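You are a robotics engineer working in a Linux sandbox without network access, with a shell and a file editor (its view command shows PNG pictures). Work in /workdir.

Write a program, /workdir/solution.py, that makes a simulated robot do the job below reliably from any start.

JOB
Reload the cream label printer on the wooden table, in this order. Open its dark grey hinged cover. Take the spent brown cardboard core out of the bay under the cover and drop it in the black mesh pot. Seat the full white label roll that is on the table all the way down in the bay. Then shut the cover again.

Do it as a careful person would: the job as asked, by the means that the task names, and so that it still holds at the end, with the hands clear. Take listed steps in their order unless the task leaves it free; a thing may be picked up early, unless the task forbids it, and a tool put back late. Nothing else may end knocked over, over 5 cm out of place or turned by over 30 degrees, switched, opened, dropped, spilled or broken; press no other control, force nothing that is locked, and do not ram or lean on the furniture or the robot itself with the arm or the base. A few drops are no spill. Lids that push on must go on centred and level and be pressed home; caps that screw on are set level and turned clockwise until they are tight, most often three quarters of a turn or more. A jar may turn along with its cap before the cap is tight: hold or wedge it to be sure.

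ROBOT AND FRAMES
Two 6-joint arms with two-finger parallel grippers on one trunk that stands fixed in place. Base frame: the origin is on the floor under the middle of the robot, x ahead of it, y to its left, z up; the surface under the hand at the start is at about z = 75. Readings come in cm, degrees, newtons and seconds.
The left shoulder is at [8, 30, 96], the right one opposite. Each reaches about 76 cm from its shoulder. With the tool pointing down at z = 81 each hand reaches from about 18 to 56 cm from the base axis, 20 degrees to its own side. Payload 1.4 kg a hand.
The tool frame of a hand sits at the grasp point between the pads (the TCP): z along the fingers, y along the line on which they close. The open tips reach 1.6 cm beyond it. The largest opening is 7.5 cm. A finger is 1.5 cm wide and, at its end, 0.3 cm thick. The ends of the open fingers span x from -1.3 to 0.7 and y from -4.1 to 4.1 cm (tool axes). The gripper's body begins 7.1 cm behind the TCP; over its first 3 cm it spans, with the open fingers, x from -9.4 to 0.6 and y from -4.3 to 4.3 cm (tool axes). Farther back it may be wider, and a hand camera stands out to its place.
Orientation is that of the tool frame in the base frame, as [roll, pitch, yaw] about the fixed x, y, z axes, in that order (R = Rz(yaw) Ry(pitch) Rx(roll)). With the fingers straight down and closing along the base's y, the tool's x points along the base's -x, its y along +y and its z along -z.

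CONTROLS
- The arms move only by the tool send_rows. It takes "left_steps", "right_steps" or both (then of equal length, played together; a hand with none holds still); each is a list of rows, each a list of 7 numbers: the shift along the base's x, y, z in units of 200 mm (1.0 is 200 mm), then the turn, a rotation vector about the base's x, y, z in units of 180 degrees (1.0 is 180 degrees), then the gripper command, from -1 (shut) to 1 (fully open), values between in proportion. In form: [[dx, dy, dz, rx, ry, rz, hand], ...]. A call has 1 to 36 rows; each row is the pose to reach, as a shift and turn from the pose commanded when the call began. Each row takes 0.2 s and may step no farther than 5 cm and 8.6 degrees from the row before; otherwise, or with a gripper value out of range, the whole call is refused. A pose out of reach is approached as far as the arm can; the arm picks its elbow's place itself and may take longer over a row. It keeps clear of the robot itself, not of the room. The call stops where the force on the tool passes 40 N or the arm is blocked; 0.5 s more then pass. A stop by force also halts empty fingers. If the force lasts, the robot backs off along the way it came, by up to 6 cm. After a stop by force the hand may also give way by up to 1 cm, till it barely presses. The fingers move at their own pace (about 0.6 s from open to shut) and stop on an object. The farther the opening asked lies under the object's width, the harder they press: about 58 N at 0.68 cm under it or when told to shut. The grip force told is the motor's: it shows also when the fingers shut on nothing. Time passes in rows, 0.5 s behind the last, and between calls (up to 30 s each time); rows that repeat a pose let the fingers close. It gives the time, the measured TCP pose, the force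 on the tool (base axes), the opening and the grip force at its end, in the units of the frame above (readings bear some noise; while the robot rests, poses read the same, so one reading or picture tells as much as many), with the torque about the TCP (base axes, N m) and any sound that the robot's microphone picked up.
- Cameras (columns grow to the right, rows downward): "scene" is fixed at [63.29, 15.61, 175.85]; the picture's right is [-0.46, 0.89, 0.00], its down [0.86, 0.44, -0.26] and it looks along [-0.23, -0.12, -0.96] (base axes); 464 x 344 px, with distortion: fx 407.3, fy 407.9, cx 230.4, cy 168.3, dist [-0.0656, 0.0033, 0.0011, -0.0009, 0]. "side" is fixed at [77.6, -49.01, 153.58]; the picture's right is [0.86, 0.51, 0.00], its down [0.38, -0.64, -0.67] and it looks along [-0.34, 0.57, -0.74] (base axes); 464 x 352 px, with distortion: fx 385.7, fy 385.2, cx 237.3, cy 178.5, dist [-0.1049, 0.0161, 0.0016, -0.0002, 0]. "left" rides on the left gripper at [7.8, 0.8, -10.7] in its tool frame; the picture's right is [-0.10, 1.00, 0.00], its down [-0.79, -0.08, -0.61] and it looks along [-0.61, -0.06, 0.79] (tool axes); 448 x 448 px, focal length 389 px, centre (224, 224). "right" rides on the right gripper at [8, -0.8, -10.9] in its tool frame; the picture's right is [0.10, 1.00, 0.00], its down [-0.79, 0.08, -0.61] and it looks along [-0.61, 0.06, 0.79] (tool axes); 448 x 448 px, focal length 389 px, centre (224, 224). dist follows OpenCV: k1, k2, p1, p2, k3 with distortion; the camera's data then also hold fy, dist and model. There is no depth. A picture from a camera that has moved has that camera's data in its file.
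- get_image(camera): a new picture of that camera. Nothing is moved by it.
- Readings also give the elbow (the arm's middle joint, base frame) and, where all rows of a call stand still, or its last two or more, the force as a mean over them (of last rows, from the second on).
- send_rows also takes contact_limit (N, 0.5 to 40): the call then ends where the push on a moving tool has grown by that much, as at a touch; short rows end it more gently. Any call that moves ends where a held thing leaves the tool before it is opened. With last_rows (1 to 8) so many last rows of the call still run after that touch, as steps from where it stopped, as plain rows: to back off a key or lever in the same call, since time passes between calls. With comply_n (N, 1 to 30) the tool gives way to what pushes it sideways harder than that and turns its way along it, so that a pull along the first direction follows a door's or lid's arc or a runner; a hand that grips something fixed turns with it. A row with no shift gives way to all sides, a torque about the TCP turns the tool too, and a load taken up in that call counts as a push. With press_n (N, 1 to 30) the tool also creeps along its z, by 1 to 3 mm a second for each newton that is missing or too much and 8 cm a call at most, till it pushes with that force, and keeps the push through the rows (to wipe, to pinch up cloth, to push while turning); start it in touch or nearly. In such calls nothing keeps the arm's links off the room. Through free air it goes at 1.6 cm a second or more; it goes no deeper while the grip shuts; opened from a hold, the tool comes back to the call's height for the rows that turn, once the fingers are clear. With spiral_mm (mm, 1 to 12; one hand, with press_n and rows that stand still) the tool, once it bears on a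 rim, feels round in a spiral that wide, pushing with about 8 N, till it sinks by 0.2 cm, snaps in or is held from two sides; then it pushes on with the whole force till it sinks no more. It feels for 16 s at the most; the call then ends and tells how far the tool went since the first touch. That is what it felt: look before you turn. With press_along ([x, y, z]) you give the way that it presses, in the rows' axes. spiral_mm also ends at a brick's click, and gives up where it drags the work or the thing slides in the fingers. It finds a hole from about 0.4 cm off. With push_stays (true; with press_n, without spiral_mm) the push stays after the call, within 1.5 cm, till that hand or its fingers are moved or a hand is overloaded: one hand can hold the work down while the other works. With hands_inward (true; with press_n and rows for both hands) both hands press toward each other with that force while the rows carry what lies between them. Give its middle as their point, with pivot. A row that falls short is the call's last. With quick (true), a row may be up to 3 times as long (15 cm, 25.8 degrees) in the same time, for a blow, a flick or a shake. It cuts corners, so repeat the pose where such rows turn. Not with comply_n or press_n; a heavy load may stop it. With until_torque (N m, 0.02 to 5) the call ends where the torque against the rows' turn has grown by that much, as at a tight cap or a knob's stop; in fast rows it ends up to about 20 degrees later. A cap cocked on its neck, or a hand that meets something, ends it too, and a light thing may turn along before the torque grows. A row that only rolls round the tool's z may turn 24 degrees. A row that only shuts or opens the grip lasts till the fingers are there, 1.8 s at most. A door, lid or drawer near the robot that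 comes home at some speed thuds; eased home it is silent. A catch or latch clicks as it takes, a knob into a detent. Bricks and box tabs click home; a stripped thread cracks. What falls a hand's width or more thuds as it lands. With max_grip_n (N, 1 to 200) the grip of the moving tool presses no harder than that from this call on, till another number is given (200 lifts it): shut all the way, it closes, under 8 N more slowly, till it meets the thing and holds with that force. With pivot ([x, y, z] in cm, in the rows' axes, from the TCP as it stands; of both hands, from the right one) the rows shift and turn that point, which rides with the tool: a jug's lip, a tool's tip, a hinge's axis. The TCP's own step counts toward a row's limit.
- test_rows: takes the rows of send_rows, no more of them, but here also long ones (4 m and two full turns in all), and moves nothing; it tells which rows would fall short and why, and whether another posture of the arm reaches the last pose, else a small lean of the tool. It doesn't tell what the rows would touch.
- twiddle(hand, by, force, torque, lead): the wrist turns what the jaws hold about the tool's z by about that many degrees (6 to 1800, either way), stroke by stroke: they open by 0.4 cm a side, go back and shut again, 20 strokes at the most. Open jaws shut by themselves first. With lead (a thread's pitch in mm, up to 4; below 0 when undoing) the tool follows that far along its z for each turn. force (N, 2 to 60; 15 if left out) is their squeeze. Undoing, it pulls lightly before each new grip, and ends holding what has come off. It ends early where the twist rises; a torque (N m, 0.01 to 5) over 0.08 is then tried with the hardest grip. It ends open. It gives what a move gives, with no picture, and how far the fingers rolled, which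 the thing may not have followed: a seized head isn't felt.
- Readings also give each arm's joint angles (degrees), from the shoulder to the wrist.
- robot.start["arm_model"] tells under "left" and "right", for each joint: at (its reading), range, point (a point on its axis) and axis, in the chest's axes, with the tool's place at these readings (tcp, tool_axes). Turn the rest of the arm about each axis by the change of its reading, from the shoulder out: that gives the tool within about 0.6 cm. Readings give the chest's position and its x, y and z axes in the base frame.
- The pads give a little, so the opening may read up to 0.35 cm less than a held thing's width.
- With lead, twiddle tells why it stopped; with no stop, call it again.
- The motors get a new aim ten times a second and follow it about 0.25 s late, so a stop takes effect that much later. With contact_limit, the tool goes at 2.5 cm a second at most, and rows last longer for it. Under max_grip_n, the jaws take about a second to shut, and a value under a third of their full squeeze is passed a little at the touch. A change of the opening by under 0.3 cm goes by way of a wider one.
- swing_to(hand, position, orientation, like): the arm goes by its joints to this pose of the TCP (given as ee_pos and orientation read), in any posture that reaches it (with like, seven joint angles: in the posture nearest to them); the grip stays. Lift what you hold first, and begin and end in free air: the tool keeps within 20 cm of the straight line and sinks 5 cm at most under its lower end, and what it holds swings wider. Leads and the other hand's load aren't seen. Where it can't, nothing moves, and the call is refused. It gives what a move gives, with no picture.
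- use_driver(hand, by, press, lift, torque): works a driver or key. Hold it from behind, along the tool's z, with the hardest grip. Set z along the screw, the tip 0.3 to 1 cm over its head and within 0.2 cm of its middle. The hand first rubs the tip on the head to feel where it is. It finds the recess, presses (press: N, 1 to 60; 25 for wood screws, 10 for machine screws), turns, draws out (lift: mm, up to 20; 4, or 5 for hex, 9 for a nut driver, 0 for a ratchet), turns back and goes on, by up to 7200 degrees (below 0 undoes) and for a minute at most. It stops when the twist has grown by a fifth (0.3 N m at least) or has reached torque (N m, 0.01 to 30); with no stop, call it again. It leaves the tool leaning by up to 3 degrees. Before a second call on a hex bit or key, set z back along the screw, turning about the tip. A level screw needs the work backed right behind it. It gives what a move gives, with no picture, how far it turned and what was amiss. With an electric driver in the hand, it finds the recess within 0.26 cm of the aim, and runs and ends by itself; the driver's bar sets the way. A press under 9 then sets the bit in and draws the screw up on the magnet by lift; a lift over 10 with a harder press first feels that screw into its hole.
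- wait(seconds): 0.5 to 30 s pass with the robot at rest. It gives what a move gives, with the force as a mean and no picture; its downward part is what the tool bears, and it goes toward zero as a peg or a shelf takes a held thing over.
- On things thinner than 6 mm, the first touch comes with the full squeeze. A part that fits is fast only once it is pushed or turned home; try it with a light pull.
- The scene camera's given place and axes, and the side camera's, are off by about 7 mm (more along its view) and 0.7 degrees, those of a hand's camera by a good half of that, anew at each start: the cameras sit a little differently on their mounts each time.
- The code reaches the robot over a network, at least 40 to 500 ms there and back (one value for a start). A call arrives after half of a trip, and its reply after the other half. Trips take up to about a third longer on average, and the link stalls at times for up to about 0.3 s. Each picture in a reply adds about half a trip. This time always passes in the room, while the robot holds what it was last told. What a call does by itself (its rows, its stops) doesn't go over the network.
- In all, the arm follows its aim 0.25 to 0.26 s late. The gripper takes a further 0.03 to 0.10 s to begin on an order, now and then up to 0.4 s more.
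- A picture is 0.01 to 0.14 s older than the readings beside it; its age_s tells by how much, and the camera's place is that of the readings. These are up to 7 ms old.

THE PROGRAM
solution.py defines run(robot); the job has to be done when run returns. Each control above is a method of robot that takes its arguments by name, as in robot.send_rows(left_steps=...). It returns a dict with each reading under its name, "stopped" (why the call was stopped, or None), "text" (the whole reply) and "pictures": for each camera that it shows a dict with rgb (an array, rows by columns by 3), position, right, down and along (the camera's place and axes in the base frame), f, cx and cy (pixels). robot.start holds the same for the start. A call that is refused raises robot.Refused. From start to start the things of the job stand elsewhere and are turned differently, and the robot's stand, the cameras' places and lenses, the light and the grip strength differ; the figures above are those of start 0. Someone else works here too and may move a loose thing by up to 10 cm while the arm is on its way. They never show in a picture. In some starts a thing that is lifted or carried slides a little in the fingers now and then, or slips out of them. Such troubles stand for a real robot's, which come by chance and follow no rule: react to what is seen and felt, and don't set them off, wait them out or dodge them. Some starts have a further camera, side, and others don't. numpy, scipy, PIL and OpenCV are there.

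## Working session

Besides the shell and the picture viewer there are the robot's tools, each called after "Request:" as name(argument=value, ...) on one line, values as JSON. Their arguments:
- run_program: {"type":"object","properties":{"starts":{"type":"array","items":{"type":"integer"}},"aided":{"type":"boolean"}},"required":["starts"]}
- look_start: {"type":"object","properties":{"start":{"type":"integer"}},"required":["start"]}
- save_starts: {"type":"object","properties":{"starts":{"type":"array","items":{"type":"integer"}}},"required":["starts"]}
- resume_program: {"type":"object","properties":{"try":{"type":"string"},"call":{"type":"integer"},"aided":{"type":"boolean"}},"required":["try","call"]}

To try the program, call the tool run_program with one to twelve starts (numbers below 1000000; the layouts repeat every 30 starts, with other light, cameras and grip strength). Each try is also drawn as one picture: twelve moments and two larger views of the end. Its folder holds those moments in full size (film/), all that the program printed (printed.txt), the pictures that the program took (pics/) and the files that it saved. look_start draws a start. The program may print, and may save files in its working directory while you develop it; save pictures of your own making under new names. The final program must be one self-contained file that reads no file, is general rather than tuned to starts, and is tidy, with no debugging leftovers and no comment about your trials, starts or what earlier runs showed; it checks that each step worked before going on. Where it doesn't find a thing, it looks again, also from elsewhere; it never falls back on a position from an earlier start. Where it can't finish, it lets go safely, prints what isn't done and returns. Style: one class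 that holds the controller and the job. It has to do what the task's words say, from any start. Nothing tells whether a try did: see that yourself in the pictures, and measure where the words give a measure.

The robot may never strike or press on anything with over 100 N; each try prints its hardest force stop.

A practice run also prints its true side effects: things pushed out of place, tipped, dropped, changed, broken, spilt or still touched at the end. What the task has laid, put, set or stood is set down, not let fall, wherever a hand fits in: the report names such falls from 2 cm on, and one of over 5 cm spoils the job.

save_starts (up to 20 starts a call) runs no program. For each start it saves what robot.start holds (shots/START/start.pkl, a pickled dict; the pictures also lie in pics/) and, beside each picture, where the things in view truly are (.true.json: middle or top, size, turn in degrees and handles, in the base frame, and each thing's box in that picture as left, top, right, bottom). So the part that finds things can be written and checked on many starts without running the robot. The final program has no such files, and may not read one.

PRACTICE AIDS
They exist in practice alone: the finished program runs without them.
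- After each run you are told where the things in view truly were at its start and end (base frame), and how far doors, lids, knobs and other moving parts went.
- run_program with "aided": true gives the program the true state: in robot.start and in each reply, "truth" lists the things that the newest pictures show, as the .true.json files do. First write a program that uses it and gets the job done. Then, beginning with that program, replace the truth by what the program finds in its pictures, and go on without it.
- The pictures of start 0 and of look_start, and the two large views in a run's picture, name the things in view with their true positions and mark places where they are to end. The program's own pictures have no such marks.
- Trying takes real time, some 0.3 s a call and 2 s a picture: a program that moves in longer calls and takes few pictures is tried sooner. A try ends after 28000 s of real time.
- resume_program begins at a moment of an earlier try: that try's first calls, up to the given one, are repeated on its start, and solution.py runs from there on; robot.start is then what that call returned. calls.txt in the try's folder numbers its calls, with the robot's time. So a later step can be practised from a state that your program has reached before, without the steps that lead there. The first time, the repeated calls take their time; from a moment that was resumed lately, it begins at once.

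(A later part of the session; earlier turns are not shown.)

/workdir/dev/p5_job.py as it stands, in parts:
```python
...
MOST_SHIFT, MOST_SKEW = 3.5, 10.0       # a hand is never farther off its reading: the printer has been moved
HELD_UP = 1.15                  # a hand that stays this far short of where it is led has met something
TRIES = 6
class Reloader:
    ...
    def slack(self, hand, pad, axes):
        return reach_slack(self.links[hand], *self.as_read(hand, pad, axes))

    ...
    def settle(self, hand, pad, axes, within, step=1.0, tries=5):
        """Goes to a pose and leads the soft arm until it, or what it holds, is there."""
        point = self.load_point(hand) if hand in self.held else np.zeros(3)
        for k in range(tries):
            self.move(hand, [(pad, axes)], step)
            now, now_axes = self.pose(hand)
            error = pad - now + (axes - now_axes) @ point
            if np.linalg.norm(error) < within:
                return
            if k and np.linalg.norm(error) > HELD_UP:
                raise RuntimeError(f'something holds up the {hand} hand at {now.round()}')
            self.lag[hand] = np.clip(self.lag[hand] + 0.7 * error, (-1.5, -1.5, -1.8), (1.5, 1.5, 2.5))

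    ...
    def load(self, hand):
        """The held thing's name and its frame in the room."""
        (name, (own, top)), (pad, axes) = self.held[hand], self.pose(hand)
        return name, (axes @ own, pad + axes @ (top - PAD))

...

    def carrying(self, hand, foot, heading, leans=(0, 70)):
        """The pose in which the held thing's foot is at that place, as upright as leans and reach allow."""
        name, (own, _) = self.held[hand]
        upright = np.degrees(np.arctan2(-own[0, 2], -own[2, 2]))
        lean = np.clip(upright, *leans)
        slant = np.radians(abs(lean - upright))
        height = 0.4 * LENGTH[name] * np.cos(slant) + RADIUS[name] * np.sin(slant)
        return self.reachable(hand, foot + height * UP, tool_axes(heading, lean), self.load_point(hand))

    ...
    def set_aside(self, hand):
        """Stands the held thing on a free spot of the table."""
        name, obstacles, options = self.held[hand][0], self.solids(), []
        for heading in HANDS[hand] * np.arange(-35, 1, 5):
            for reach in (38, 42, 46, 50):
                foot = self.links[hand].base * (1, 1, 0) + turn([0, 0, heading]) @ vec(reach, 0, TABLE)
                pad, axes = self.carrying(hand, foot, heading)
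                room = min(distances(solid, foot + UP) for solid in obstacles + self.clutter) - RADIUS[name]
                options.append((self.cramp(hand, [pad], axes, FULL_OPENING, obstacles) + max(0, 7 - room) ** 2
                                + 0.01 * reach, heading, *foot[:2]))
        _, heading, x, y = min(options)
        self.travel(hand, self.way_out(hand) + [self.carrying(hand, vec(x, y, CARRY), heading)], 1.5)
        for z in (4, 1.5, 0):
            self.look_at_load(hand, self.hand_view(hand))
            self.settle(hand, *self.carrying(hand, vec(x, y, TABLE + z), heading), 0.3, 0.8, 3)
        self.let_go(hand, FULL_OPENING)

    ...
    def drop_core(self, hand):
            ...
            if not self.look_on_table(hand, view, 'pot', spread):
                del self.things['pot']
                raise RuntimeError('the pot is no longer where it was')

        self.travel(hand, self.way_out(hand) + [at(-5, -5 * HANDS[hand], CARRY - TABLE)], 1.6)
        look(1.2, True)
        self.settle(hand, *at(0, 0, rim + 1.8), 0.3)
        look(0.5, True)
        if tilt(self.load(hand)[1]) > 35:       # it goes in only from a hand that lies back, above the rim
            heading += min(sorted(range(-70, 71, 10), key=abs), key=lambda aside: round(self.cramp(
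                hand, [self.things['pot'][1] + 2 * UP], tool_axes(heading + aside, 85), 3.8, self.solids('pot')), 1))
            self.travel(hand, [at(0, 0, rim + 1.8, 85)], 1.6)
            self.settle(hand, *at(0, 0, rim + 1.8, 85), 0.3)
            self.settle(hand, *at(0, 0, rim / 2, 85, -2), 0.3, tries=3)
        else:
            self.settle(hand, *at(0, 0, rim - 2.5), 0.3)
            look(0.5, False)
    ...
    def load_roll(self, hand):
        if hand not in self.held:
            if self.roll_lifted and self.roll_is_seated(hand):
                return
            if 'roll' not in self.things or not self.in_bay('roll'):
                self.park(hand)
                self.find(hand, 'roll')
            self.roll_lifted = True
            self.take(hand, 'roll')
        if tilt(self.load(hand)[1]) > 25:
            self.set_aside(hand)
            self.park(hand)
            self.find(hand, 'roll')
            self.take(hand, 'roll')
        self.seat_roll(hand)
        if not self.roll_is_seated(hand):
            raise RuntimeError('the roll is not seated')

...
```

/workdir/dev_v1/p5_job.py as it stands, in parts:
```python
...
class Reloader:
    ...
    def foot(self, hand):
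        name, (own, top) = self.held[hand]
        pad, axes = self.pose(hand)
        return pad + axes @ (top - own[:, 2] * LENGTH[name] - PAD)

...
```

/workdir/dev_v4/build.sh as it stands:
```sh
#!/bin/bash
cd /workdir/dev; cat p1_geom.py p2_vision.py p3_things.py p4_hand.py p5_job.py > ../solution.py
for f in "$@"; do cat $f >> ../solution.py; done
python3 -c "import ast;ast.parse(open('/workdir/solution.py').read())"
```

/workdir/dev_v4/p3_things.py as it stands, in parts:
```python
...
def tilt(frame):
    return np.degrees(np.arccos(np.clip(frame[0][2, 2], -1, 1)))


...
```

```bash
cd /workdir/dev; grep -v '^  GAP' /workdir/runs/022_start144/log.txt | cut -c1-160 | sed -n '/FAULT slip_roll/,$p' | grep -v 'look_in_bay\|find_printer\|park/\|image\|sight_printer\|look_at_printer' | awk '!/search_table/ || $4>0.8' | sed -n 8,100p
```

```text
c140 t274.9 l back_off/travel n7 [42.59, 24.5, 99.58] [177.1, 53.8, 119.5] F [3.2, -1.4, 1.0] o 0.0 39.9 q4 111.2 lag [0. 0. 0.]
c141 t276.4 l back_off/set_opening n2 [42.43, 24.44, 99.53] [177.5, 53.8, 119.8] F [3.1, -1.0, 0.9] o 7.51 0.0 q4 111.6 lag [0. 0. 0.]
  fit102 search_table seen 0.97 n 53 cov 1.00 x [42.74 23.44 21.33  0.1 ] dx [-0.06 -0.56 21.33  0.1 ]
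  fit103 search_table seen 0.97 n 57 cov 0.98 x [42.7  23.38  4.37  0.04] dx [-0.1  -0.22  4.37  0.04]
  fit104 search_table seen 0.98 n 56 cov 0.98 x [ 42.68  23.36 -12.45   0.01] dx [  0.28  -0.24 -12.45   0.01]
c151 t308.6 l take/set_opening n2 [24.98, 46.12, 101.06] [-176.5, 25.4, -135.0] F [-1.0, -1.4, -2.1] o 7.51 0.1 q4 114.2 lag [0. 0. 0.]
c152 t312.9 l take/travel n18 [47.65, 24.22, 88.47] [-158.4, 12.7, 148.9] F [-3.6, 0.3, -0.1] o 7.51 0.1 q4 65.5 lag [0. 0. 0.]
  fit106 look_on_table seen 0.93 n 76 cov 0.93 x [ 0.19  0.74  0.49  0.34 -0.76 -0.14] dx [ 0.19  0.74  0.49  0.34 -0.76 -0.14]
c154 t315.8 l take/settle n7 [47.28, 23.86, 84.49] [-159.3, 8.7, 147.2] F [-3.3, 1.1, 0.1] o 7.51 0.1 q4 66.7 lag [0. 0. 0.]
c155 t317.1 l take/settle n2 [47.39, 23.86, 84.29] [-159.4, 9.0, 147.1] F [-0.5, 0.2, 2.8] o 7.51 0.1 q4 67.1 lag [-0.1   0.02 -0.3 ]
c156 t318.2 l take/settle n2 [47.07, 23.87, 83.9] [-159.2, 8.5, 147.2] F [1.3, 0.8, 1.7] o 7.51 0.2 q4 68.1 lag [-0.29  0.04 -0.47]
  LEFT take 0.3 0.17
  fit107 look_on_table seen 0.94 n 102 cov 0.94 x [-0.05 -0.12 -0.11  0.07 -0.11 -0.28] dx [-0.05 -0.12 -0.11  0.07 -0.11 -0.28]
c158 t320.9 l take/settle n6 [46.56, 23.05, 81.31] [-159.4, 8.8, 147.0] F [-0.1, 0.3, 0.5] o 7.51 0.0 q4 73.7 lag [-0.29  0.04 -0.47]
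  LEFT take 0.14 0.08
  fit108 look_on_table seen 0.95 n 125 cov 0.95 x [-0.05 -0.1  -0.33  0.04 -0.05 -0.29] dx [-0.05 -0.1  -0.33  0.04 -0.05 -0.29]
c160 t323.1 l take/settle n4 [45.98, 22.31, 79.9] [-158.7, 8.1, 147.4] F [-1.8, 1.0, 2.1] o 7.51 0.0 q4 75.8 lag [-0.29  0.04 -0.47]
c161 t324.2 l take/settle n2 [45.89, 22.26, 79.61] [-158.4, 8.0, 147.5] F [-2.5, -0.1, 3.1] o 7.51 0.1 q4 76.0 lag [-0.21  0.07 -0.73]
c162 t325.4 l take/settle n2 [45.84, 22.27, 79.45] [-158.2, 7.8, 147.6] F [-5.5, -0.1, 0.9] o 7.51 0.0 q4 75.9 lag [-0.07  0.14 -0.78]
c163 t326.5 l take/settle n2 [45.83, 22.26, 79.37] [-158.0, 7.5, 147.6] F [-5.0, 0.9, 1.3] o 7.51 0.0 q4 75.4 lag [ 0.11  0.21 -0.73]
c164 t327.7 l take/settle n2 [45.87, 22.31, 79.38] [-157.9, 7.1, 147.7] F [-6.0, 0.7, 0.3] o 7.51 0.1 q4 74.6 lag [ 0.3   0.28 -0.62]
  LEFT take 0.14 0.28
  fit109 look_on_table seen 0.95 n 134 cov 0.96 x [-0.22 -0.23  0.49  0.16 -0.07 -0.31] dx [-0.22 -0.23  0.49  0.16 -0.07 -0.31]
c166 t330.2 l take/grip n3 [45.93, 22.34, 79.39] [-157.6, 7.0, 147.5] F [-6.0, -0.7, 0.9] o 7.25 52.1 q4 73.8 lag [ 0.47  0.31 -0.51]
c167 t331.5 l take/grip n3 [45.94, 22.34, 79.39] [-157.6, 7.0, 147.5] F [-6.2, 0.0, 2.1] o 7.25 51.8 q4 73.7 lag [ 0.47  0.31 -0.51]
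c168 t335.7 l lift/travel n17 [45.85, 22.4, 91.81] [-157.5, 13.0, 149.7] F [1.0, -1.3, -4.0] o 7.25 52.4 q4 68.0 lag [0.  0.  0.8]
  fit110 look_at_load seen 0.92 n 134 cov 0.85 x [-0.    0.01  0.    0.05 -0.04 -0.33] dx [-0.    0.01  0.    0.05 -0.04 -0.33]
c170 t340.0 l set_aside/travel n14 [48.74, 25.84, 94.7] [-174.4, 73.2, -179.2] F [-0.9, 1.5, -0.4] o 7.25 52.0 q4 144.5 lag [0.  0.  0.8]
  fit111 look_at_load seen 0.81 n 142 cov 0.51 x [-0.02 -0.    0.08  0.03  0.08 -0.08] dx [-0.02 -0.    0.08  0.03  0.08 -0.08]
  fit112 look_at_load seen 0.81 n 142 cov 0.51 x [ 0.05 -0.   -0.38  0.04 12.03 -0.07] dx [ 0.05 -0.   -0.38  0.04 12.03 -0.07]
  fit113 look_at_load seen 0.81 n 142 cov 0.51 x [ -0.    -0.     0.54   0.01 -11.87  -0.09] dx [ -0.    -0.     0.54   0.01 -11.87  -0.09]
  fit114 look_at_load seen 0.28 n 120 cov 0.17 x [ 0.26  0.09 -0.97 -0.14  2.69  0.34] dx [ 0.26  0.09 -0.97 -0.14  2.69  0.34]
  fit115 look_at_load seen 0.23 n 137 cov 0.57 x [ 0.11  0.06 -0.03  0.36 -3.33  0.44] dx [ 0.11  0.06 -0.03  0.36 -3.33  0.44]
c172 t344.8 l set_aside/settle n13 [48.53, 25.76, 85.51] [-174.5, 72.8, -179.4] F [0.3, 1.4, 0.5] o 7.25 52.0 q4 150.5 lag [0.  0.  0.8]
c173 t346.0 l set_aside/settle n2 [48.61, 25.87, 85.33] [-174.8, 72.1, -179.6] F [-2.9, 0.0, -1.6] o 7.25 52.5 q4 149.9 lag [ 0.54 -0.02  1.33]
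TROUBLE something holds up the left hand at [48. 26. 85.]
c175 t350.6 l lift/travel n11 [47.54, 25.94, 93.39] [-175.0, 73.2, -179.6] F [1.4, 0.6, -6.2] o 7.25 51.9 q4 148.5 lag [0.  0.  0.8]
  fit116 look_at_load seen 0.83 n 141 cov 0.57 x [ 0.    0.   -0.    0.03  0.04 -0.01] dx [ 0.    0.   -0.    0.03  0.04 -0.01]
  fit117 look_at_load seen 0.83 n 142 cov 0.56 x [ 0.1  -0.   -0.45  0.04 11.99  0.  ] dx [ 0.1  -0.   -0.45  0.04 11.99  0.  ]
  fit118 look_at_load seen 0.83 n 141 cov 0.57 x [  0.01   0.     0.46   0.02 -11.91  -0.03] dx [  0.01   0.     0.46   0.02 -11.91  -0.03]
  fit119 look_at_load seen 0.27 n 120 cov 0.16 x [ 0.32  0.09 -1.04 -0.15  2.64  0.36] dx [ 0.32  0.09 -1.04 -0.15  2.64  0.36]
  fit120 look_at_load seen 0.28 n 140 cov 0.40 x [ 0.39 -0.16  0.84 -0.56 -9.61 -0.81] dx [ 0.39 -0.16  0.84 -0.56 -9.61 -0.81]
c177 t353.9 l back_off/travel n3 [46.76, 25.96, 92.46] [-174.4, 75.0, -179.0] F [0.1, 0.5, 0.5] o 7.25 51.7 q4 152.5 lag [0.  0.  0.8]
c180 t361.2 l seat_roll/travel n14 [44.7, 19.35, 95.1] [-178.6, 47.8, 122.9] F [-3.6, 0.1, -2.9] o 7.25 51.8 q4 110.3 lag [0.  0.  0.8]
  fit125 look_at_load seen 0.87 n 137 cov 0.78 x [ 0.02 -0.   -0.04  0.11  0.08  0.11] dx [ 0.02 -0.   -0.04  0.11  0.08  0.11]
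c182 t364.1 l seat_roll/travel n7 [44.62, 10.37, 94.84] [-177.8, 47.5, 122.8] F [-4.2, 2.5, -3.5] o 7.25 52.2 q4 108.5 lag [0.  0.  0.8]
  fit127 look_at_load seen 0.89 n 138 cov 0.78 x [-0.   -0.    0.01  0.02  0.01 -0.08] dx [-0.   -0.    0.01  0.02  0.01 -0.08]
c184 t367.7 l seat_roll/settle n8 [48.1, 6.61, 94.99] [-179.3, 47.9, 121.1] F [-4.9, 2.4, -2.6] o 7.25 52.1 q4 97.3 lag [0.  0.  0.8]
c185 t368.9 l seat_roll/settle n2 [48.73, 6.33, 95.35] [-179.5, 48.0, 121.0] F [-4.5, 1.8, -3.7] o 7.25 52.4 q4 94.8 lag [ 0.55 -0.23  1.14]
  LEFT seat_roll 0.28 0.20
  fit129 look_at_load seen 0.87 n 142 cov 0.79 x [ 0.01  0.   -0.02  0.03  0.04 -0.07] dx [ 0.01  0.   -0.02  0.03  0.04 -0.07]
c187 t372.0 l seat_roll/settle n6 [48.91, 6.23, 92.25] [-179.6, 48.1, 120.9] F [0.8, 0.3, -0.7] o 7.25 51.6 q4 99.2 lag [ 0.55 -0.23  1.14]
c188 t373.1 l seat_roll/settle n2 [48.94, 6.09, 92.13] [-179.7, 48.1, 120.8] F [0.8, 1.7, -0.8] o 7.25 52.6 q4 99.2 lag [ 0.54 -0.33  0.91]
  LEFT seat_roll 0.28 0.21
  fit131 look_at_load seen 0.88 n 134 cov 0.82 x [0.   0.   0.02 0.03 0.04 0.06] dx [0.   0.   0.02 0.03 0.04 0.06]
c190 t376.2 l seat_roll/settle n6 [49.06, 6.16, 89.33] [-180.0, 49.0, 120.9] F [-0.6, 1.5, 5.1] o 7.25 51.9 q4 103.8 lag [ 0.54 -0.33  0.91]
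c191 t377.6 l seat_roll/settle n3 [49.12, 6.13, 89.23] [-179.8, 50.0, 121.4] F [0.1, 2.8, 8.6] o 7.25 51.6 q4 104.8 lag [ 0.35 -0.25  0.06]
TROUBLE something holds up the left hand at [48.  6. 88.]
c193 t382.7 l lift/travel n13 [48.52, 6.47, 94.87] [-177.2, 52.3, 124.0] F [0.8, 0.4, -4.6] o 7.25 52.4 q4 101.6 lag [0.  0.  0.8]
  fit132 look_at_load seen 0.86 n 139 cov 0.76 x [-0.    0.   -0.04 -0.    0.43 -0.08] dx [-0.    0.   -0.04 -0.    0.43 -0.08]
c195 t387.1 l back_off/travel n15 [43.33, 20.19, 93.9] [-173.5, 55.2, 128.2] F [-0.4, -0.8, -3.8] o 7.25 51.9 q4 120.8 lag [0.  0.  0.8]
c198 t393.7 l set_aside/travel n11 [48.56, 26.19, 95.56] [-175.1, 73.7, 179.6] F [-1.2, 0.4, 0.1] o 7.25 52.1 q4 144.2 lag [0.  0.  0.8]
  fit137 look_at_load seen 0.81 n 141 cov 0.51 x [-0.02  0.    0.05  0.04 -0.1   0.07] dx [-0.02  0.    0.05  0.04 -0.1   0.07]
  fit138 look_at_load seen 0.82 n 141 cov 0.51 x [ 0.06  0.   -0.41  0.04 11.85  0.08] dx [ 0.06  0.   -0.41  0.04 11.85  0.08]
  fit139 look_at_load seen 0.81 n 141 cov 0.50 x [ -0.     0.01   0.52   0.04 -12.05   0.05] dx [ -0.     0.01   0.52   0.04 -12.05   0.05]
  fit140 look_at_load seen 0.27 n 120 cov 0.16 x [ 0.26  0.06 -0.99  0.02  1.62 -0.02] dx [ 0.26  0.06 -0.99  0.02  1.62 -0.02]
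  fit141 look_at_load seen 0.27 n 140 cov 0.56 x [-0.07 -0.13 -0.34 -0.04  1.59 -0.04] dx [-0.07 -0.13 -0.34 -0.04  1.59 -0.04]
c200 t398.7 l set_aside/settle n13 [48.45, 26.09, 86.56] [-175.1, 73.6, 179.5] F [-0.3, 1.0, 1.3] o 7.25 52.2 q4 150.9 lag [0.  0.  0.8]
c201 t400.0 l set_aside/settle n3 [48.54, 26.06, 86.4] [-175.4, 72.7, 179.2] F [0.2, 0.6, -5.5] o 7.25 51.8 q4 150.3 lag [ 0.49 -0.08  1.46]
TROUBLE something holds up the left hand at [48. 26. 85.]
c203 t405.5 l lift/travel n15 [47.49, 26.2, 94.59] [-175.3, 73.6, 179.4] F [0.9, 0.4, -5.5] o 7.25 51.8 q4 147.6 lag [0.  0.  0.8]
  fit142 look_at_load seen 0.82 n 141 cov 0.53 x [ 0.    0.    0.    0.03  0.02 -0.  ] dx [ 0.    0.    0.    0.03  0.02 -0.  ]
  fit143 look_at_load seen 0.82 n 141 cov 0.53 x [ 0.09 -0.   -0.45  0.03 11.98  0.01] dx [ 0.09 -0.   -0.45  0.03 11.98  0.01]
  fit144 look_at_load seen 0.82 n 141 cov 0.53 x [  0.01   0.     0.46   0.02 -11.93  -0.02] dx [  0.01   0.     0.46   0.02 -11.93  -0.02]
  fit145 look_at_load seen 0.28 n 119 cov 0.17 x [ 0.3   0.06 -1.03  0.01  1.69 -0.01] dx [ 0.3   0.06 -1.03  0.01  1.69 -0.01]
  fit146 look_at_load seen 0.25 n 131 cov 0.58 x [ 0.1   0.05  0.14  0.04 -7.14 -0.02] dx [ 0.1   0.05  0.14  0.04 -7.14 -0.02]
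c205 t409.5 l back_off/travel n3 [46.74, 26.33, 93.55] [-174.8, 75.5, 180.0] F [0.8, 0.5, 1.1] o 7.25 52.1 q4 152.0 lag [0.  0.  0.8]
c208 t416.6 l seat_roll/travel n14 [44.6, 19.43, 96.28] [-179.4, 48.2, 122.2] F [-3.8, 0.2, -5.0] o 7.25 52.0 q4 109.2 lag [0.  0.  0.8]
  fit151 look_at_load seen 0.88 n 134 cov 0.77 x [ 0.02 -0.   -0.04  0.09  0.06  0.1 ] dx [ 0.02 -0.   -0.04  0.09  0.06  0.1 ]
c210 t419.4 l seat_roll/travel n7 [44.35, 10.46, 96.06] [-178.6, 47.7, 121.7] F [-3.2, 2.3, -2.7] o 7.25 52.5 q4 107.4 lag [0.  0.  0.8]
  fit153 look_at_load seen 0.88 n 138 cov 0.79 x [ 0.   -0.01 -0.   -0.02  0.05 -0.17] dx [ 0.   -0.01 -0.   -0.02  0.05 -0.17]
c212 t423.0 l seat_roll/settle n8 [47.78, 6.3, 94.67] [-179.9, 48.3, 121.1] F [-4.2, 1.9, -3.1] o 7.25 51.8 q4 99.3 lag [0.  0.  0.8]
c213 t424.3 l seat_roll/settle n3 [48.77, 5.88, 95.3] [179.4, 48.9, 120.6] F [-3.7, 3.1, -2.8] o 7.25 51.3 q4 96.3 lag [ 0.67 -0.3   1.25]
  LEFT seat_roll 0.28 0.06
  fit155 look_at_load seen 0.87 n 139 cov 0.77 x [ 0.    0.   -0.01  0.03  0.01  0.03] dx [ 0.    0.   -0.01  0.03  0.01  0.03]
c215 t427.3 l seat_roll/settle n6 [48.98, 5.87, 92.2] [179.8, 48.8, 121.1] F [1.1, 0.3, -0.8] o 7.25 52.1 q4 100.0 lag [ 0.67 -0.3   1.25]
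c216 t428.4 l seat_roll/settle n2 [48.91, 5.84, 91.93] [179.8, 48.8, 121.1] F [0.3, -0.7, 0.2] o 7.25 51.8 q4 100.7 lag [ 0.6  -0.31  0.98]
  LEFT seat_roll 0.28 0.12
  fit157 look_at_load seen 0.87 n 133 cov 0.79 x [0.   0.   0.02 0.03 0.03 0.08] dx [0.   0.   0.02 0.03 0.03 0.08]
c218 t431.4 l seat_roll/settle n6 [49.19, 6.12, 89.36] [178.5, 49.7, 120.6] F [-2.4, 1.1, 2.2] o 7.25 51.5 q4 105.0 lag [ 0.6  -0.31  0.98]
c219 t432.8 l seat_roll/settle n3 [49.27, 6.12, 89.27] [178.4, 50.3, 120.6] F [-0.1, 1.8, 7.1] o 7.25 51.8 q4 105.6 lag [ 0.29 -0.29  0.09]
TROUBLE something holds up the left hand at [48.  6. 88.]
c221 t437.8 l lift/travel n13 [48.5, 6.6, 94.81] [-178.7, 52.5, 123.2] F [0.5, -0.6, -4.7] o 7.25 52.1 q4 102.7 lag [0.  0.  0.8]
```

View /workdir/runs/022_start144/film.png

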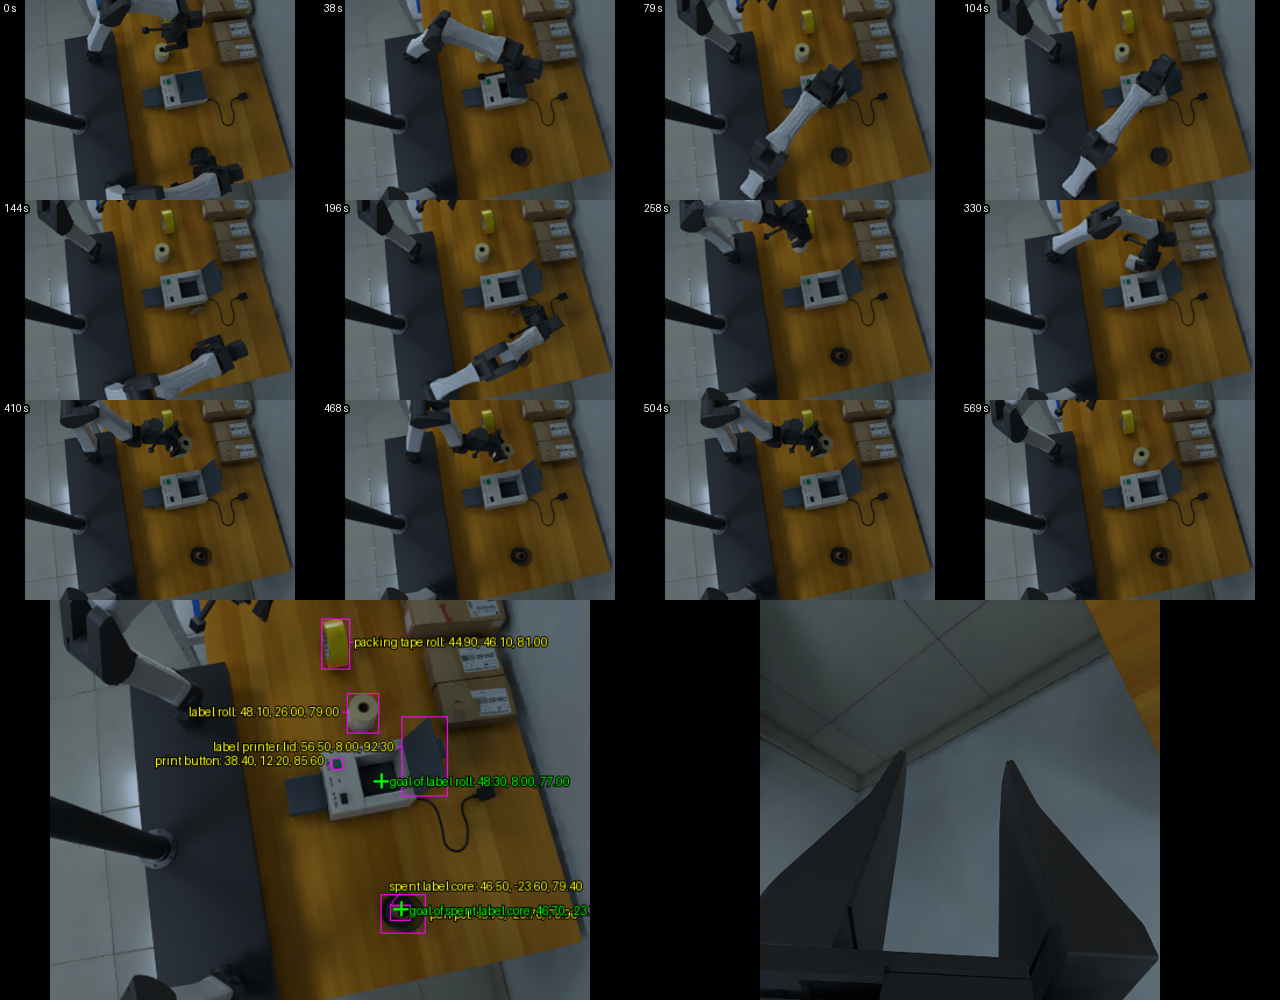

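```bash
cd /workdir/dev; python3 - <<'E'
s=open('p5_job.py').read()
def rep(a,b):
    global s
    assert s.count(a)==1,(s.count(a),a)
    s=s.replace(a,b)
rep("HELD_UP = 1.15                  #","HELD_UP = 1.0                   #")
rep("if k and np.linalg.norm(error) > HELD_UP:","if k > 1 and np.linalg.norm(error) > HELD_UP:")
rep('''    def carrying(self, hand, foot, heading, leans=(0, 70)):
        """The pose in which the held thing's foot is at that place, as upright as leans and reach allow."""
        name, (own, _) = self.held[hand]
        upright = np.degrees(np.arctan2(-own[0, 2], -own[2, 2]))
''','''    def upright_lean(self, hand):
        """The lean of the hand at which the held thing stands upright."""
        _, (own, _) = self.held[hand]
        return np.degrees(np.arctan2(-own[0, 2], -own[2, 2]))

    def carrying(self, hand, foot, heading, leans=(0, 70)):
        """The pose in which the held thing's foot is at that place, as upright as leans and reach allow."""
        name, upright = self.held[hand][0], self.upright_lean(hand)
''')
rep("for reach in (38, 42, 46, 50):","for reach in range(38, 55, 4):")
rep('''                                + 0.01 * reach, heading, *foot[:2]))''','''                                - 0.1 * min(self.slack(hand, pad, axes), 10), heading, *foot[:2]))''')
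rep("if tilt(self.load(hand)[1]) > 35:       #","if self.upright_lean(hand) > 70:        #")
rep("        if tilt(self.load(hand)[1]) > 25:\n","        if not 15 < self.upright_lean(hand) < 70:       # too aslant for the bay: stand it up and take it anew\n")
open('p5_job.py','w').write(s)
E
python3 mkfault.py 126=slip_roll_lift:1.0,0,55 123=slip_roll_lift:1.0,0,50 144=slip_roll_seat_roll:0.6,0,55 121=slip_core_drop_core:0.6,0,20+slip_roll_lift:1.0,0,55 133=slip_core_drop_core:0.9,0,-25+slip_roll_lift:1.0,0,55 143=slip_core_drop_core:0.4+slip_roll_seat_roll:0.9,0,45 && ./build.sh dbg.py fault.py
```

```text
(no output)
```

Request:
run_program(starts=[126,123,144,121,133,143])

```text
start 126: the program ran to its end; ended at 527 s after 320 calls; force stops 0; side effects: label roll is still touched; picture: runs/023_start126/film.png
truly, at the start (base frame, cm): label printer lid middle [53.1, 3.0, 85.9], turned to -0.0 degrees (shut 0.0, open 105.0); pen pot middle [43.4, -16.8, 79.9], turned 127.0 degrees; label roll middle [41.2, 25.5, 79.0], turned 158.0 degrees; packing tape roll middle [49.9, 41.1, 81.0], turned -89.0 degrees; print button middle [43.4, 7.2, 85.6], slid to -0.0 (shut 0.0, open 0.3); printer power switch middle [43.4, -1.4, 85.6], turned to 12.0 degrees (shut -12.0, open 12.0); label printer middle [45.2, 3.0, 80.2], turned -90.0 degrees; label printer cord middle [68.3, -9.9, 78.5]; flat adapter box lid middle [83.7, 31.6, 79.8], turned to -0.0 degrees (shut 0.0, open 170.0)
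truly, at the end (base frame, cm): label printer lid middle [61.2, 3.0, 92.3], turned to 103.0 degrees (shut 0.0, open 105.0); spent label core middle [44.0, -16.7, 79.4], turned -110.0 degrees; pen pot middle [43.4, -16.8, 79.9], turned 127.0 degrees; label roll middle [60.6, 23.9, 79.8], turned 148.0 degrees; printer roll bay top [53.2, 3.0, 77.0], turned -90.0 degrees; packing tape roll middle [49.9, 41.1, 81.0], turned -89.0 degrees; print button middle [43.4, 7.2, 85.6], slid to -0.0 (shut 0.0, open 0.3); gashed adapter box lid middle [83.6, 19.9, 79.8], turned to -0.0 degrees (shut 0.0, open 170.0); label printer middle [45.2, 3.0, 80.2], turned -90.0 degrees; gashed adapter box middle [83.6, 19.5, 77.4], turned -92.0 degrees; flat adapter box lid middle [83.7, 31.6, 79.8], turned to -0.0 degrees (shut 0.0, open 170.0); flat adapter box middle [83.7, 31.2, 77.4], turned -92.0 degrees; printer power switch middle [43.4, -1.4, 85.6], turned to 12.0 degrees (shut -12.0, open 12.0); long box lid middle [84.6, 45.4, 82.9], turned to -0.0 degrees (shut 0.0, open 170.0); long box middle [84.6, 45.7, 78.9], turned -95.0 degrees; label printer plug middle [79.7, -4.9, 77.1], turned -86.0 degrees
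truly, parts that move: label printer lid turns from 0 (shut) to 105 (open) degrees: -0 at the start, -0 to 103 on the way, 103 at the end; print button slides from 0 (shut) to 3 (open) mm: -0 at the start, -0 to -0 on the way, -0 at the end; printer power switch turns from -12 (shut) to 12 (open) degrees: 12 at the start, 12 to 12 on the way, 12 at the end; flat adapter box lid turns from 0 (shut) to 170 (open) degrees: -0 at the start, -0 to -0 on the way, -0 at the end; free end of the full spare tape roll turns from -10 (shut) to 178 (open) degrees: 0 at the start, 0 to 0 on the way, 0 at the end; gashed adapter box lid turns from 0 (shut) to 170 (open) degrees: -0 at the start, -0 to -0 on the way, -0 at the end; long box lid turns from 0 (shut) to 170 (open) degrees: -0 at the start, -0 to -0 on the way, -0 at the end
FAULT slip_roll_lift:1.0,0,55 at call 84
c87 ['lift', 'travel'] None ['heard: thud']
c89 trouble: the roll has slipped out of the fingers
c131 trouble: something holds up the left hand at [56. 21. 84.]
c148 trouble: something holds up the left hand at [56. 21. 84.]
c165 trouble: something holds up the left hand at [56. 21. 84.]
c182 trouble: something holds up the left hand at [56. 21. 84.]
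c199 trouble: something holds up the left hand at [56. 21. 84.]
c214 trouble: something holds up the left hand at [56. 21. 84.]
c235 trouble: something holds up the left hand at [57. 21. 84.]
c257 trouble: something holds up the left hand at [56. 21. 84.]
c278 trouble: something holds up the left hand at [56. 21. 84.]
c299 trouble: something holds up the left hand at [56. 21. 84.]
c320 trouble: something holds up the left hand at [60. 25. 84.]
Stopped: something holds up the left hand at [56. 21. 84.]. Not done: seating the roll, shutting the cover.

start 123: the program ran to its end; ended at 568 s after 327 calls; force stops 0; side effects: label roll is still touched; picture: runs/023_start123/film.png
truly, at the start (base frame, cm): label printer lid middle [53.1, 3.0, 85.9], turned to -0.0 degrees (shut 0.0, open 105.0); pen pot middle [53.3, -22.6, 79.9], turned 20.0 degrees; label roll middle [40.5, 23.1, 79.0], turned -159.0 degrees; packing tape roll middle [49.9, 41.1, 81.0], turned -89.0 degrees; print button middle [43.4, 7.2, 85.6], slid to -0.0 (shut 0.0, open 0.3); printer power switch middle [43.4, -1.4, 85.6], turned to 12.0 degrees (shut -12.0, open 12.0); label printer middle [45.2, 3.0, 80.2], turned -90.0 degrees; label printer cord middle [68.3, -9.9, 78.5]; flat adapter box lid middle [83.7, 31.6, 79.8], turned to -0.0 degrees (shut 0.0, open 170.0)
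truly, at the end (base frame, cm): label printer lid middle [61.5, 3.0, 92.3], turned to 105.0 degrees (shut 0.0, open 105.0); spent label core middle [53.8, -22.5, 79.4], turned -121.0 degrees; pen pot middle [53.3, -22.6, 79.9], turned 20.0 degrees; label roll middle [56.4, 24.7, 79.5], turned -148.0 degrees; printer roll bay top [53.2, 3.0, 77.0], turned -90.0 degrees; packing tape roll middle [49.9, 41.1, 81.0], turned -89.0 degrees; print button middle [43.4, 7.2, 85.6], slid to -0.0 (shut 0.0, open 0.3); label printer middle [45.2, 3.0, 80.2], turned -90.0 degrees; gashed adapter box lid middle [83.6, 19.9, 79.8], turned to -0.0 degrees (shut 0.0, open 170.0); gashed adapter box middle [83.6, 19.5, 77.4], turned -92.0 degrees; flat adapter box lid middle [83.7, 31.6, 79.8], turned to -0.0 degrees (shut 0.0, open 170.0); printer power switch middle [43.4, -1.4, 85.6], turned to 12.0 degrees (shut -12.0, open 12.0); flat adapter box middle [83.7, 31.2, 77.4], turned -92.0 degrees; long box lid middle [84.6, 45.4, 82.9], turned to -0.0 degrees (shut 0.0, open 170.0); long box middle [84.6, 45.7, 78.9], turned -95.0 degrees; label printer cord middle [68.3, -9.9, 78.5]
truly, parts that move: label printer lid turns from 0 (shut) to 105 (open) degrees: -0 at the start, -0 to 105 on the way, 105 at the end; print button slides from 0 (shut) to 3 (open) mm: -0 at the start, -0 to -0 on the way, -0 at the end; printer power switch turns from -12 (shut) to 12 (open) degrees: 12 at the start, 12 to 12 on the way, 12 at the end; flat adapter box lid turns from 0 (shut) to 170 (open) degrees: -0 at the start, -0 to -0 on the way, -0 at the end; free end of the full spare tape roll turns from -10 (shut) to 178 (open) degrees: 0 at the start, 0 to 0 on the way, 0 at the end; gashed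 adapter box lid turns from 0 (shut) to 170 (open) degrees: -0 at the start, -0 to -0 on the way, -0 at the end; long box lid turns from 0 (shut) to 170 (open) degrees: -0 at the start, -0 to -0 on the way, -0 at the end
FAULT slip_roll_lift:1.0,0,50 at call 89
c92 ['lift', 'travel'] None ['heard: thud']
c94 trouble: the roll has slipped out of the fingers
c136 trouble: something holds up the left hand at [61. 25. 83.]
c154 trouble: something holds up the left hand at [56. 26. 83.]
c171 trouble: something holds up the left hand at [56. 26. 83.]
c189 trouble: something holds up the left hand at [56. 26. 83.]
c206 trouble: something holds up the left hand at [56. 26. 83.]
c221 trouble: something holds up the left hand at [56. 26. 83.]
c243 trouble: something holds up the left hand at [56. 26. 83.]
c264 trouble: something holds up the left hand at [56. 26. 83.]
c285 trouble: something holds up the left hand at [56. 26. 83.]
c306 trouble: something holds up the left hand at [56. 26. 83.]
c327 trouble: something holds up the left hand at [56. 26. 83.]
Stopped: something holds up the left hand at [56. 26. 83.]. Not done: seating the roll, shutting the cover.

start 144: the program ran to its end; ended at 602 s after 335 calls; force stops 0; side effects: label roll is still touched; picture: runs/023_start144/film.png
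truly, at the start (base frame, cm): label printer lid middle [48.1, 8.0, 85.9], turned to -0.0 degrees (shut 0.0, open 105.0); pen pot middle [46.7, -23.7, 79.9], turned -150.0 degrees; label roll middle [38.9, 30.0, 79.0], turned -22.0 degrees; packing tape roll middle [44.9, 46.1, 81.0], turned -89.0 degrees; print button middle [38.4, 12.2, 85.6], slid to -0.0 (shut 0.0, open 0.3); label printer middle [40.2, 8.0, 80.2], turned -90.0 degrees; printer power switch middle [38.4, 3.6, 85.6], turned to 12.0 degrees (shut -12.0, open 12.0); label printer cord middle [63.3, -4.9, 78.5]; gashed adapter box lid middle [78.6, 24.9, 79.8], turned to -0.0 degrees (shut 0.0, open 170.0); flat adapter box lid middle [78.7, 36.6, 79.8], turned to -0.0 degrees (shut 0.0, open 170.0); gashed adapter box middle [78.6, 24.5, 77.4], turned -92.0 degrees; flat adapter box middle [78.7, 36.2, 77.4], turned -92.0 degrees; long box lid middle [79.6, 50.4, 82.9], turned to -0.0 degrees (shut 0.0, open 170.0)
truly, at the end (base frame, cm): label printer lid middle [56.5, 8.0, 92.3], turned to 105.0 degrees (shut 0.0, open 105.0); spent label core middle [47.4, -23.5, 79.4], turned -130.0 degrees; pen pot middle [46.7, -23.7, 79.9], turned -150.0 degrees; label roll middle [58.0, 25.0, 80.1], turned 5.0 degrees; printer roll bay top [48.2, 8.0, 77.0], turned -90.0 degrees; gashed adapter box lid middle [78.6, 24.9, 79.8], turned to -0.0 degrees (shut 0.0, open 170.0); gashed adapter box middle [78.6, 24.5, 77.4], turned -92.0 degrees; label printer middle [40.2, 8.0, 80.2], turned -90.0 degrees; print button middle [38.4, 12.2, 85.6], slid to -0.0 (shut 0.0, open 0.3); flat adapter box lid middle [78.7, 36.6, 79.8], turned to -0.0 degrees (shut 0.0, open 170.0); flat adapter box middle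 [78.7, 36.2, 77.4], turned -92.0 degrees; packing tape roll middle [44.9, 46.1, 81.0], turned -89.0 degrees; printer power switch middle [38.4, 3.7, 85.6], turned to 12.0 degrees (shut -12.0, open 12.0); label printer plug middle [74.7, 0.1, 77.1], turned -86.0 degrees; label printer cord middle [63.3, -4.9, 78.5]; long box lid middle [79.6, 50.4, 82.9], turned to -0.0 degrees (shut 0.0, open 170.0)
truly, parts that move: label printer lid turns from 0 (shut) to 105 (open) degrees: -0 at the start, -0 to 105 on the way, 105 at the end; print button slides from 0 (shut) to 3 (open) mm: -0 at the start, -0 to -0 on the way, -0 at the end; printer power switch turns from -12 (shut) to 12 (open) degrees: 12 at the start, 12 to 12 on the way, 12 at the end; gashed adapter box lid turns from 0 (shut) to 170 (open) degrees: -0 at the start, -0 to -0 on the way, -0 at the end; flat adapter box lid turns from 0 (shut) to 170 (open) degrees: -0 at the start, -0 to -0 on the way, -0 at the end; long box lid turns from 0 (shut) to 170 (open) degrees: -0 at the start, -0 to -0 on the way, -0 at the end
FAULT slip_roll_seat_roll:0.6,0,55 at call 98
c101 ['seat_roll', 'travel'] None ['heard: thud']
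c103 trouble: the roll has slipped out of the fingers
c145 trouble: something holds up the left hand at [57. 25. 84.]
c162 trouble: something holds up the left hand at [61. 25. 84.]
c180 trouble: something holds up the left hand at [57. 25. 84.]
c197 trouble: something holds up the left hand at [57. 25. 84.]
c214 trouble: something holds up the left hand at [57. 25. 84.]
c229 trouble: something holds up the left hand at [57. 25. 84.]
c250 trouble: something holds up the left hand at [57. 25. 84.]
c271 trouble: something holds up the left hand at [57. 25. 84.]
c292 trouble: something holds up the left hand at [57. 25. 84.]
c313 trouble: something holds up the left hand at [57. 25. 84.]
c335 trouble: something holds up the left hand at [57. 25. 84.]
Stopped: something holds up the left hand at [57. 25. 84.]. Not done: seating the roll, shutting the cover.

start 121: the program ran to its end; ended at 425 s after 197 calls; force stops 0; side effects: none; picture: runs/023_start121/film.png
truly, at the start (base frame, cm): label printer lid middle [53.1, 8.0, 85.9], turned to -0.0 degrees (shut 0.0, open 105.0); pen pot middle [58.0, -11.6, 79.9], turned 152.0 degrees; label roll middle [41.2, 36.8, 79.0], turned 7.0 degrees; print button middle [43.4, 12.2, 85.6], slid to -0.0 (shut 0.0, open 0.3); packing tape roll middle [49.9, 46.1, 81.0], turned -89.0 degrees; label printer middle [45.2, 8.0, 80.2], turned -90.0 degrees; printer power switch middle [43.4, 3.6, 85.6], turned to 12.0 degrees (shut -12.0, open 12.0); label printer cord middle [68.3, -4.9, 78.5]; gashed adapter box lid middle [83.6, 24.9, 79.8], turned to -0.0 degrees (shut 0.0, open 170.0)
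truly, at the end (base frame, cm): label printer lid middle [53.1, 8.0, 85.9], turned to -0.0 degrees (shut 0.0, open 105.0); spent label core middle [58.4, -11.6, 79.4], turned -103.0 degrees; pen pot middle [58.0, -11.6, 79.9], turned 152.0 degrees; label roll middle [53.5, 7.8, 81.0], turned -58.0 degrees; packing tape roll middle [49.9, 46.1, 81.0], turned -89.0 degrees; print button middle [43.4, 12.2, 85.6], slid to -0.0 (shut 0.0, open 0.3)
truly, parts that move: label printer lid turns from 0 (shut) to 105 (open) degrees: -0 at the start, -0 to 104.3 on the way, -0 at the end; print button slides from 0 (shut) to 3 (open) mm: -0 at the start, -0 to -0 on the way, -0 at the end; printer power switch turns from -12 (shut) to 12 (open) degrees: 12 at the start, 12 to 12 on the way, 12 at the end; gashed adapter box lid turns from 0 (shut) to 170 (open) degrees: -0 at the start, -0 to -0 on the way, -0 at the end; flat adapter box lid turns from 0 (shut) to 170 (open) degrees: -0 at the start, -0 to -0 on the way, -0 at the end; free end of the packing tape roll turns from -10 (shut) to 178 (open) degrees: 0 at the start, 0 to 0 on the way, 0 at the end; small flat box lid turns from 0 (shut) to 170 (open) degrees: -0 at the start, -0 to -0 on the way, -0 at the end; long box lid turns from 0 (shut) to 170 (open) degrees: -0 at the start, -0 to -0 on the way, -0 at the end
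FAULT slip_core_drop_core:0.6,0,20 at call 52
c55 ['drop_core', 'travel'] None ['heard: thud']
c57 trouble: the core has slipped out of the fingers
FAULT slip_roll_lift:1.0,0,55 at call 125
c128 ['lift', 'travel'] None ['heard: thud']
c130 trouble: the roll has slipped out of the fingers
The core is in the pot, the roll is seated and the cover is shut.

start 133: the program ran to its end; ended at 219 s after 123 calls; force stops 0; side effects: none; picture: runs/023_start133/film.png
truly, at the start (base frame, cm): label printer lid middle [48.1, 8.0, 85.9], turned to -0.0 degrees (shut 0.0, open 105.0); pen pot middle [36.5, -15.1, 79.9], turned 74.0 degrees; label roll middle [39.6, 29.3, 79.0], turned -169.0 degrees; print button middle [38.4, 12.2, 85.6], slid to -0.0 (shut 0.0, open 0.3); packing tape roll middle [44.9, 46.1, 81.0], turned -89.0 degrees; label printer middle [40.2, 8.0, 80.2], turned -90.0 degrees; printer power switch middle [38.4, 3.6, 85.6], turned to 12.0 degrees (shut -12.0, open 12.0); label printer cord middle [63.3, -4.9, 78.5]; gashed adapter box lid middle [78.6, 24.9, 79.8], turned to -0.0 degrees (shut 0.0, open 170.0); flat adapter box lid middle [78.7, 36.6, 79.8], turned to -0.0 degrees (shut 0.0, open 170.0); gashed adapter box middle [78.6, 24.5, 77.4], turned -92.0 degrees; flat adapter box middle [78.7, 36.2, 77.4], turned -92.0 degrees
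truly, at the end (base frame, cm): label printer lid middle [56.5, 8.0, 92.3], turned to 105.0 degrees (shut 0.0, open 105.0); spent label core middle [30.8, -21.0, 79.4], turned -49.0 degrees; pen pot middle [30.9, -21.8, 79.9], turned 75.0 degrees; label roll middle [39.6, 29.3, 79.0], turned -169.0 degrees; printer roll bay top [48.2, 8.0, 77.0], turned -90.0 degrees; printer power switch middle [38.4, 3.6, 85.6], turned to 12.0 degrees (shut -12.0, open 12.0); packing tape roll middle [44.9, 46.1, 81.0], turned -89.0 degrees; label printer middle [40.2, 8.0, 80.2], turned -90.0 degrees; print button middle [38.4, 12.2, 85.6], slid to -0.0 (shut 0.0, open 0.3); label printer cord middle [63.3, -4.9, 78.5]
truly, parts that move: label printer lid turns from 0 (shut) to 105 (open) degrees: -0 at the start, -0 to 105 on the way, 105 at the end; print button slides from 0 (shut) to 3 (open) mm: -0 at the start, -0 to -0 on the way, -0 at the end; printer power switch turns from -12 (shut) to 12 (open) degrees: 12 at the start, 12 to 12 on the way, 12 at the end; gashed adapter box lid turns from 0 (shut) to 170 (open) degrees: -0 at the start, -0 to -0 on the way, -0 at the end; flat adapter box lid turns from 0 (shut) to 170 (open) degrees: -0 at the start, -0 to -0 on the way, -0 at the end; free end of the full spare tape roll turns from -10 (shut) to 178 (open) degrees: 0 at the start, 0 to 0 on the way, 0 at the end
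FAULT slip_core_drop_core:0.9,0,-25 at call 52
c57 trouble: the core has slipped out of the fingers
c103 trouble: the right arm falls short of [ 30. -23.  90.]
c105 trouble: the right arm falls short of [ 26. -20.  88.]
c107 trouble: the right arm falls short of [ 26. -20.  88.]
c109 trouble: the right arm falls short of [ 26. -20.  88.]
c111 trouble: the right arm falls short of [ 26. -20.  88.]
c113 trouble: the right arm falls short of [ 26. -20.  88.]
c115 trouble: the right arm falls short of [ 26. -20.  88.]
c117 trouble: the right arm falls short of [ 26. -20.  88.]
c119 trouble: the right arm falls short of [ 26. -20.  88.]
c121 trouble: the right arm falls short of [ 26. -20.  88.]
c123 trouble: the right arm falls short of [ 26. -20.  88.]
Stopped: the right arm falls short of [ 26. -20.  88.]. Not done: dropping the core in the pot, seating the roll, shutting the cover.

start 143: the program ran to its end; ended at 333 s after 156 calls; force stops 0; side effects: none; picture: runs/023_start143/film.png
truly, at the start (base frame, cm): label printer lid middle [58.1, 3.0, 85.9], turned to -0.0 degrees (shut 0.0, open 105.0); pen pot middle [57.9, -17.9, 79.9], turned -172.0 degrees; label roll middle [46.9, 18.9, 79.0], turned -20.0 degrees; packing tape roll middle [54.9, 41.1, 81.0], turned -89.0 degrees; print button middle [48.4, 7.2, 85.6], slid to -0.0 (shut 0.0, open 0.3); printer power switch middle [48.4, -1.4, 85.6], turned to 12.0 degrees (shut -12.0, open 12.0); label printer middle [50.2, 3.0, 80.2], turned -90.0 degrees; label printer cord middle [73.3, -9.9, 78.5]
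truly, at the end (base frame, cm): label printer lid middle [65.9, 3.0, 92.4], turned to 100.3 degrees (shut 0.0, open 105.0); spent label core middle [57.1, 3.1, 78.4], turned -5.0 degrees; pen pot middle [57.9, -17.9, 79.9], turned -172.0 degrees; label roll middle [46.9, 18.9, 79.0], turned -20.0 degrees; printer roll bay top [58.2, 3.0, 77.0], turned -90.0 degrees; packing tape roll middle [54.9, 41.1, 81.0], turned -89.0 degrees
truly, parts that move: label printer lid turns from 0 (shut) to 105 (open) degrees: -0 at the start, -0 to 100.3 on the way, 100.3 at the end; print button slides from 0 (shut) to 3 (open) mm: -0 at the start, -0 to -0 on the way, -0 at the end; printer power switch turns from -12 (shut) to 12 (open) degrees: 12 at the start, 12 to 12 on the way, 12 at the end; gashed adapter box lid turns from 0 (shut) to 170 (open) degrees: -0 at the start, -0 to -0 on the way, -0 at the end; flat adapter box lid turns from 0 (shut) to 170 (open) degrees: -0 at the start, -0 to -0 on the way, -0 at the end
FAULT slip_core_drop_core:0.4 at call 58
c62 trouble: the core has slipped out of the fingers
c86 trouble: the core is not to be seen
c109 trouble: the core is not to be seen
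c132 trouble: the core is not to be seen
c142 trouble: the core is no longer where it was
c152 trouble: the core is no longer where it was
Stopped: the core is no longer where it was. Not done: dropping the core in the pot, seating the roll, shutting the cover.
```

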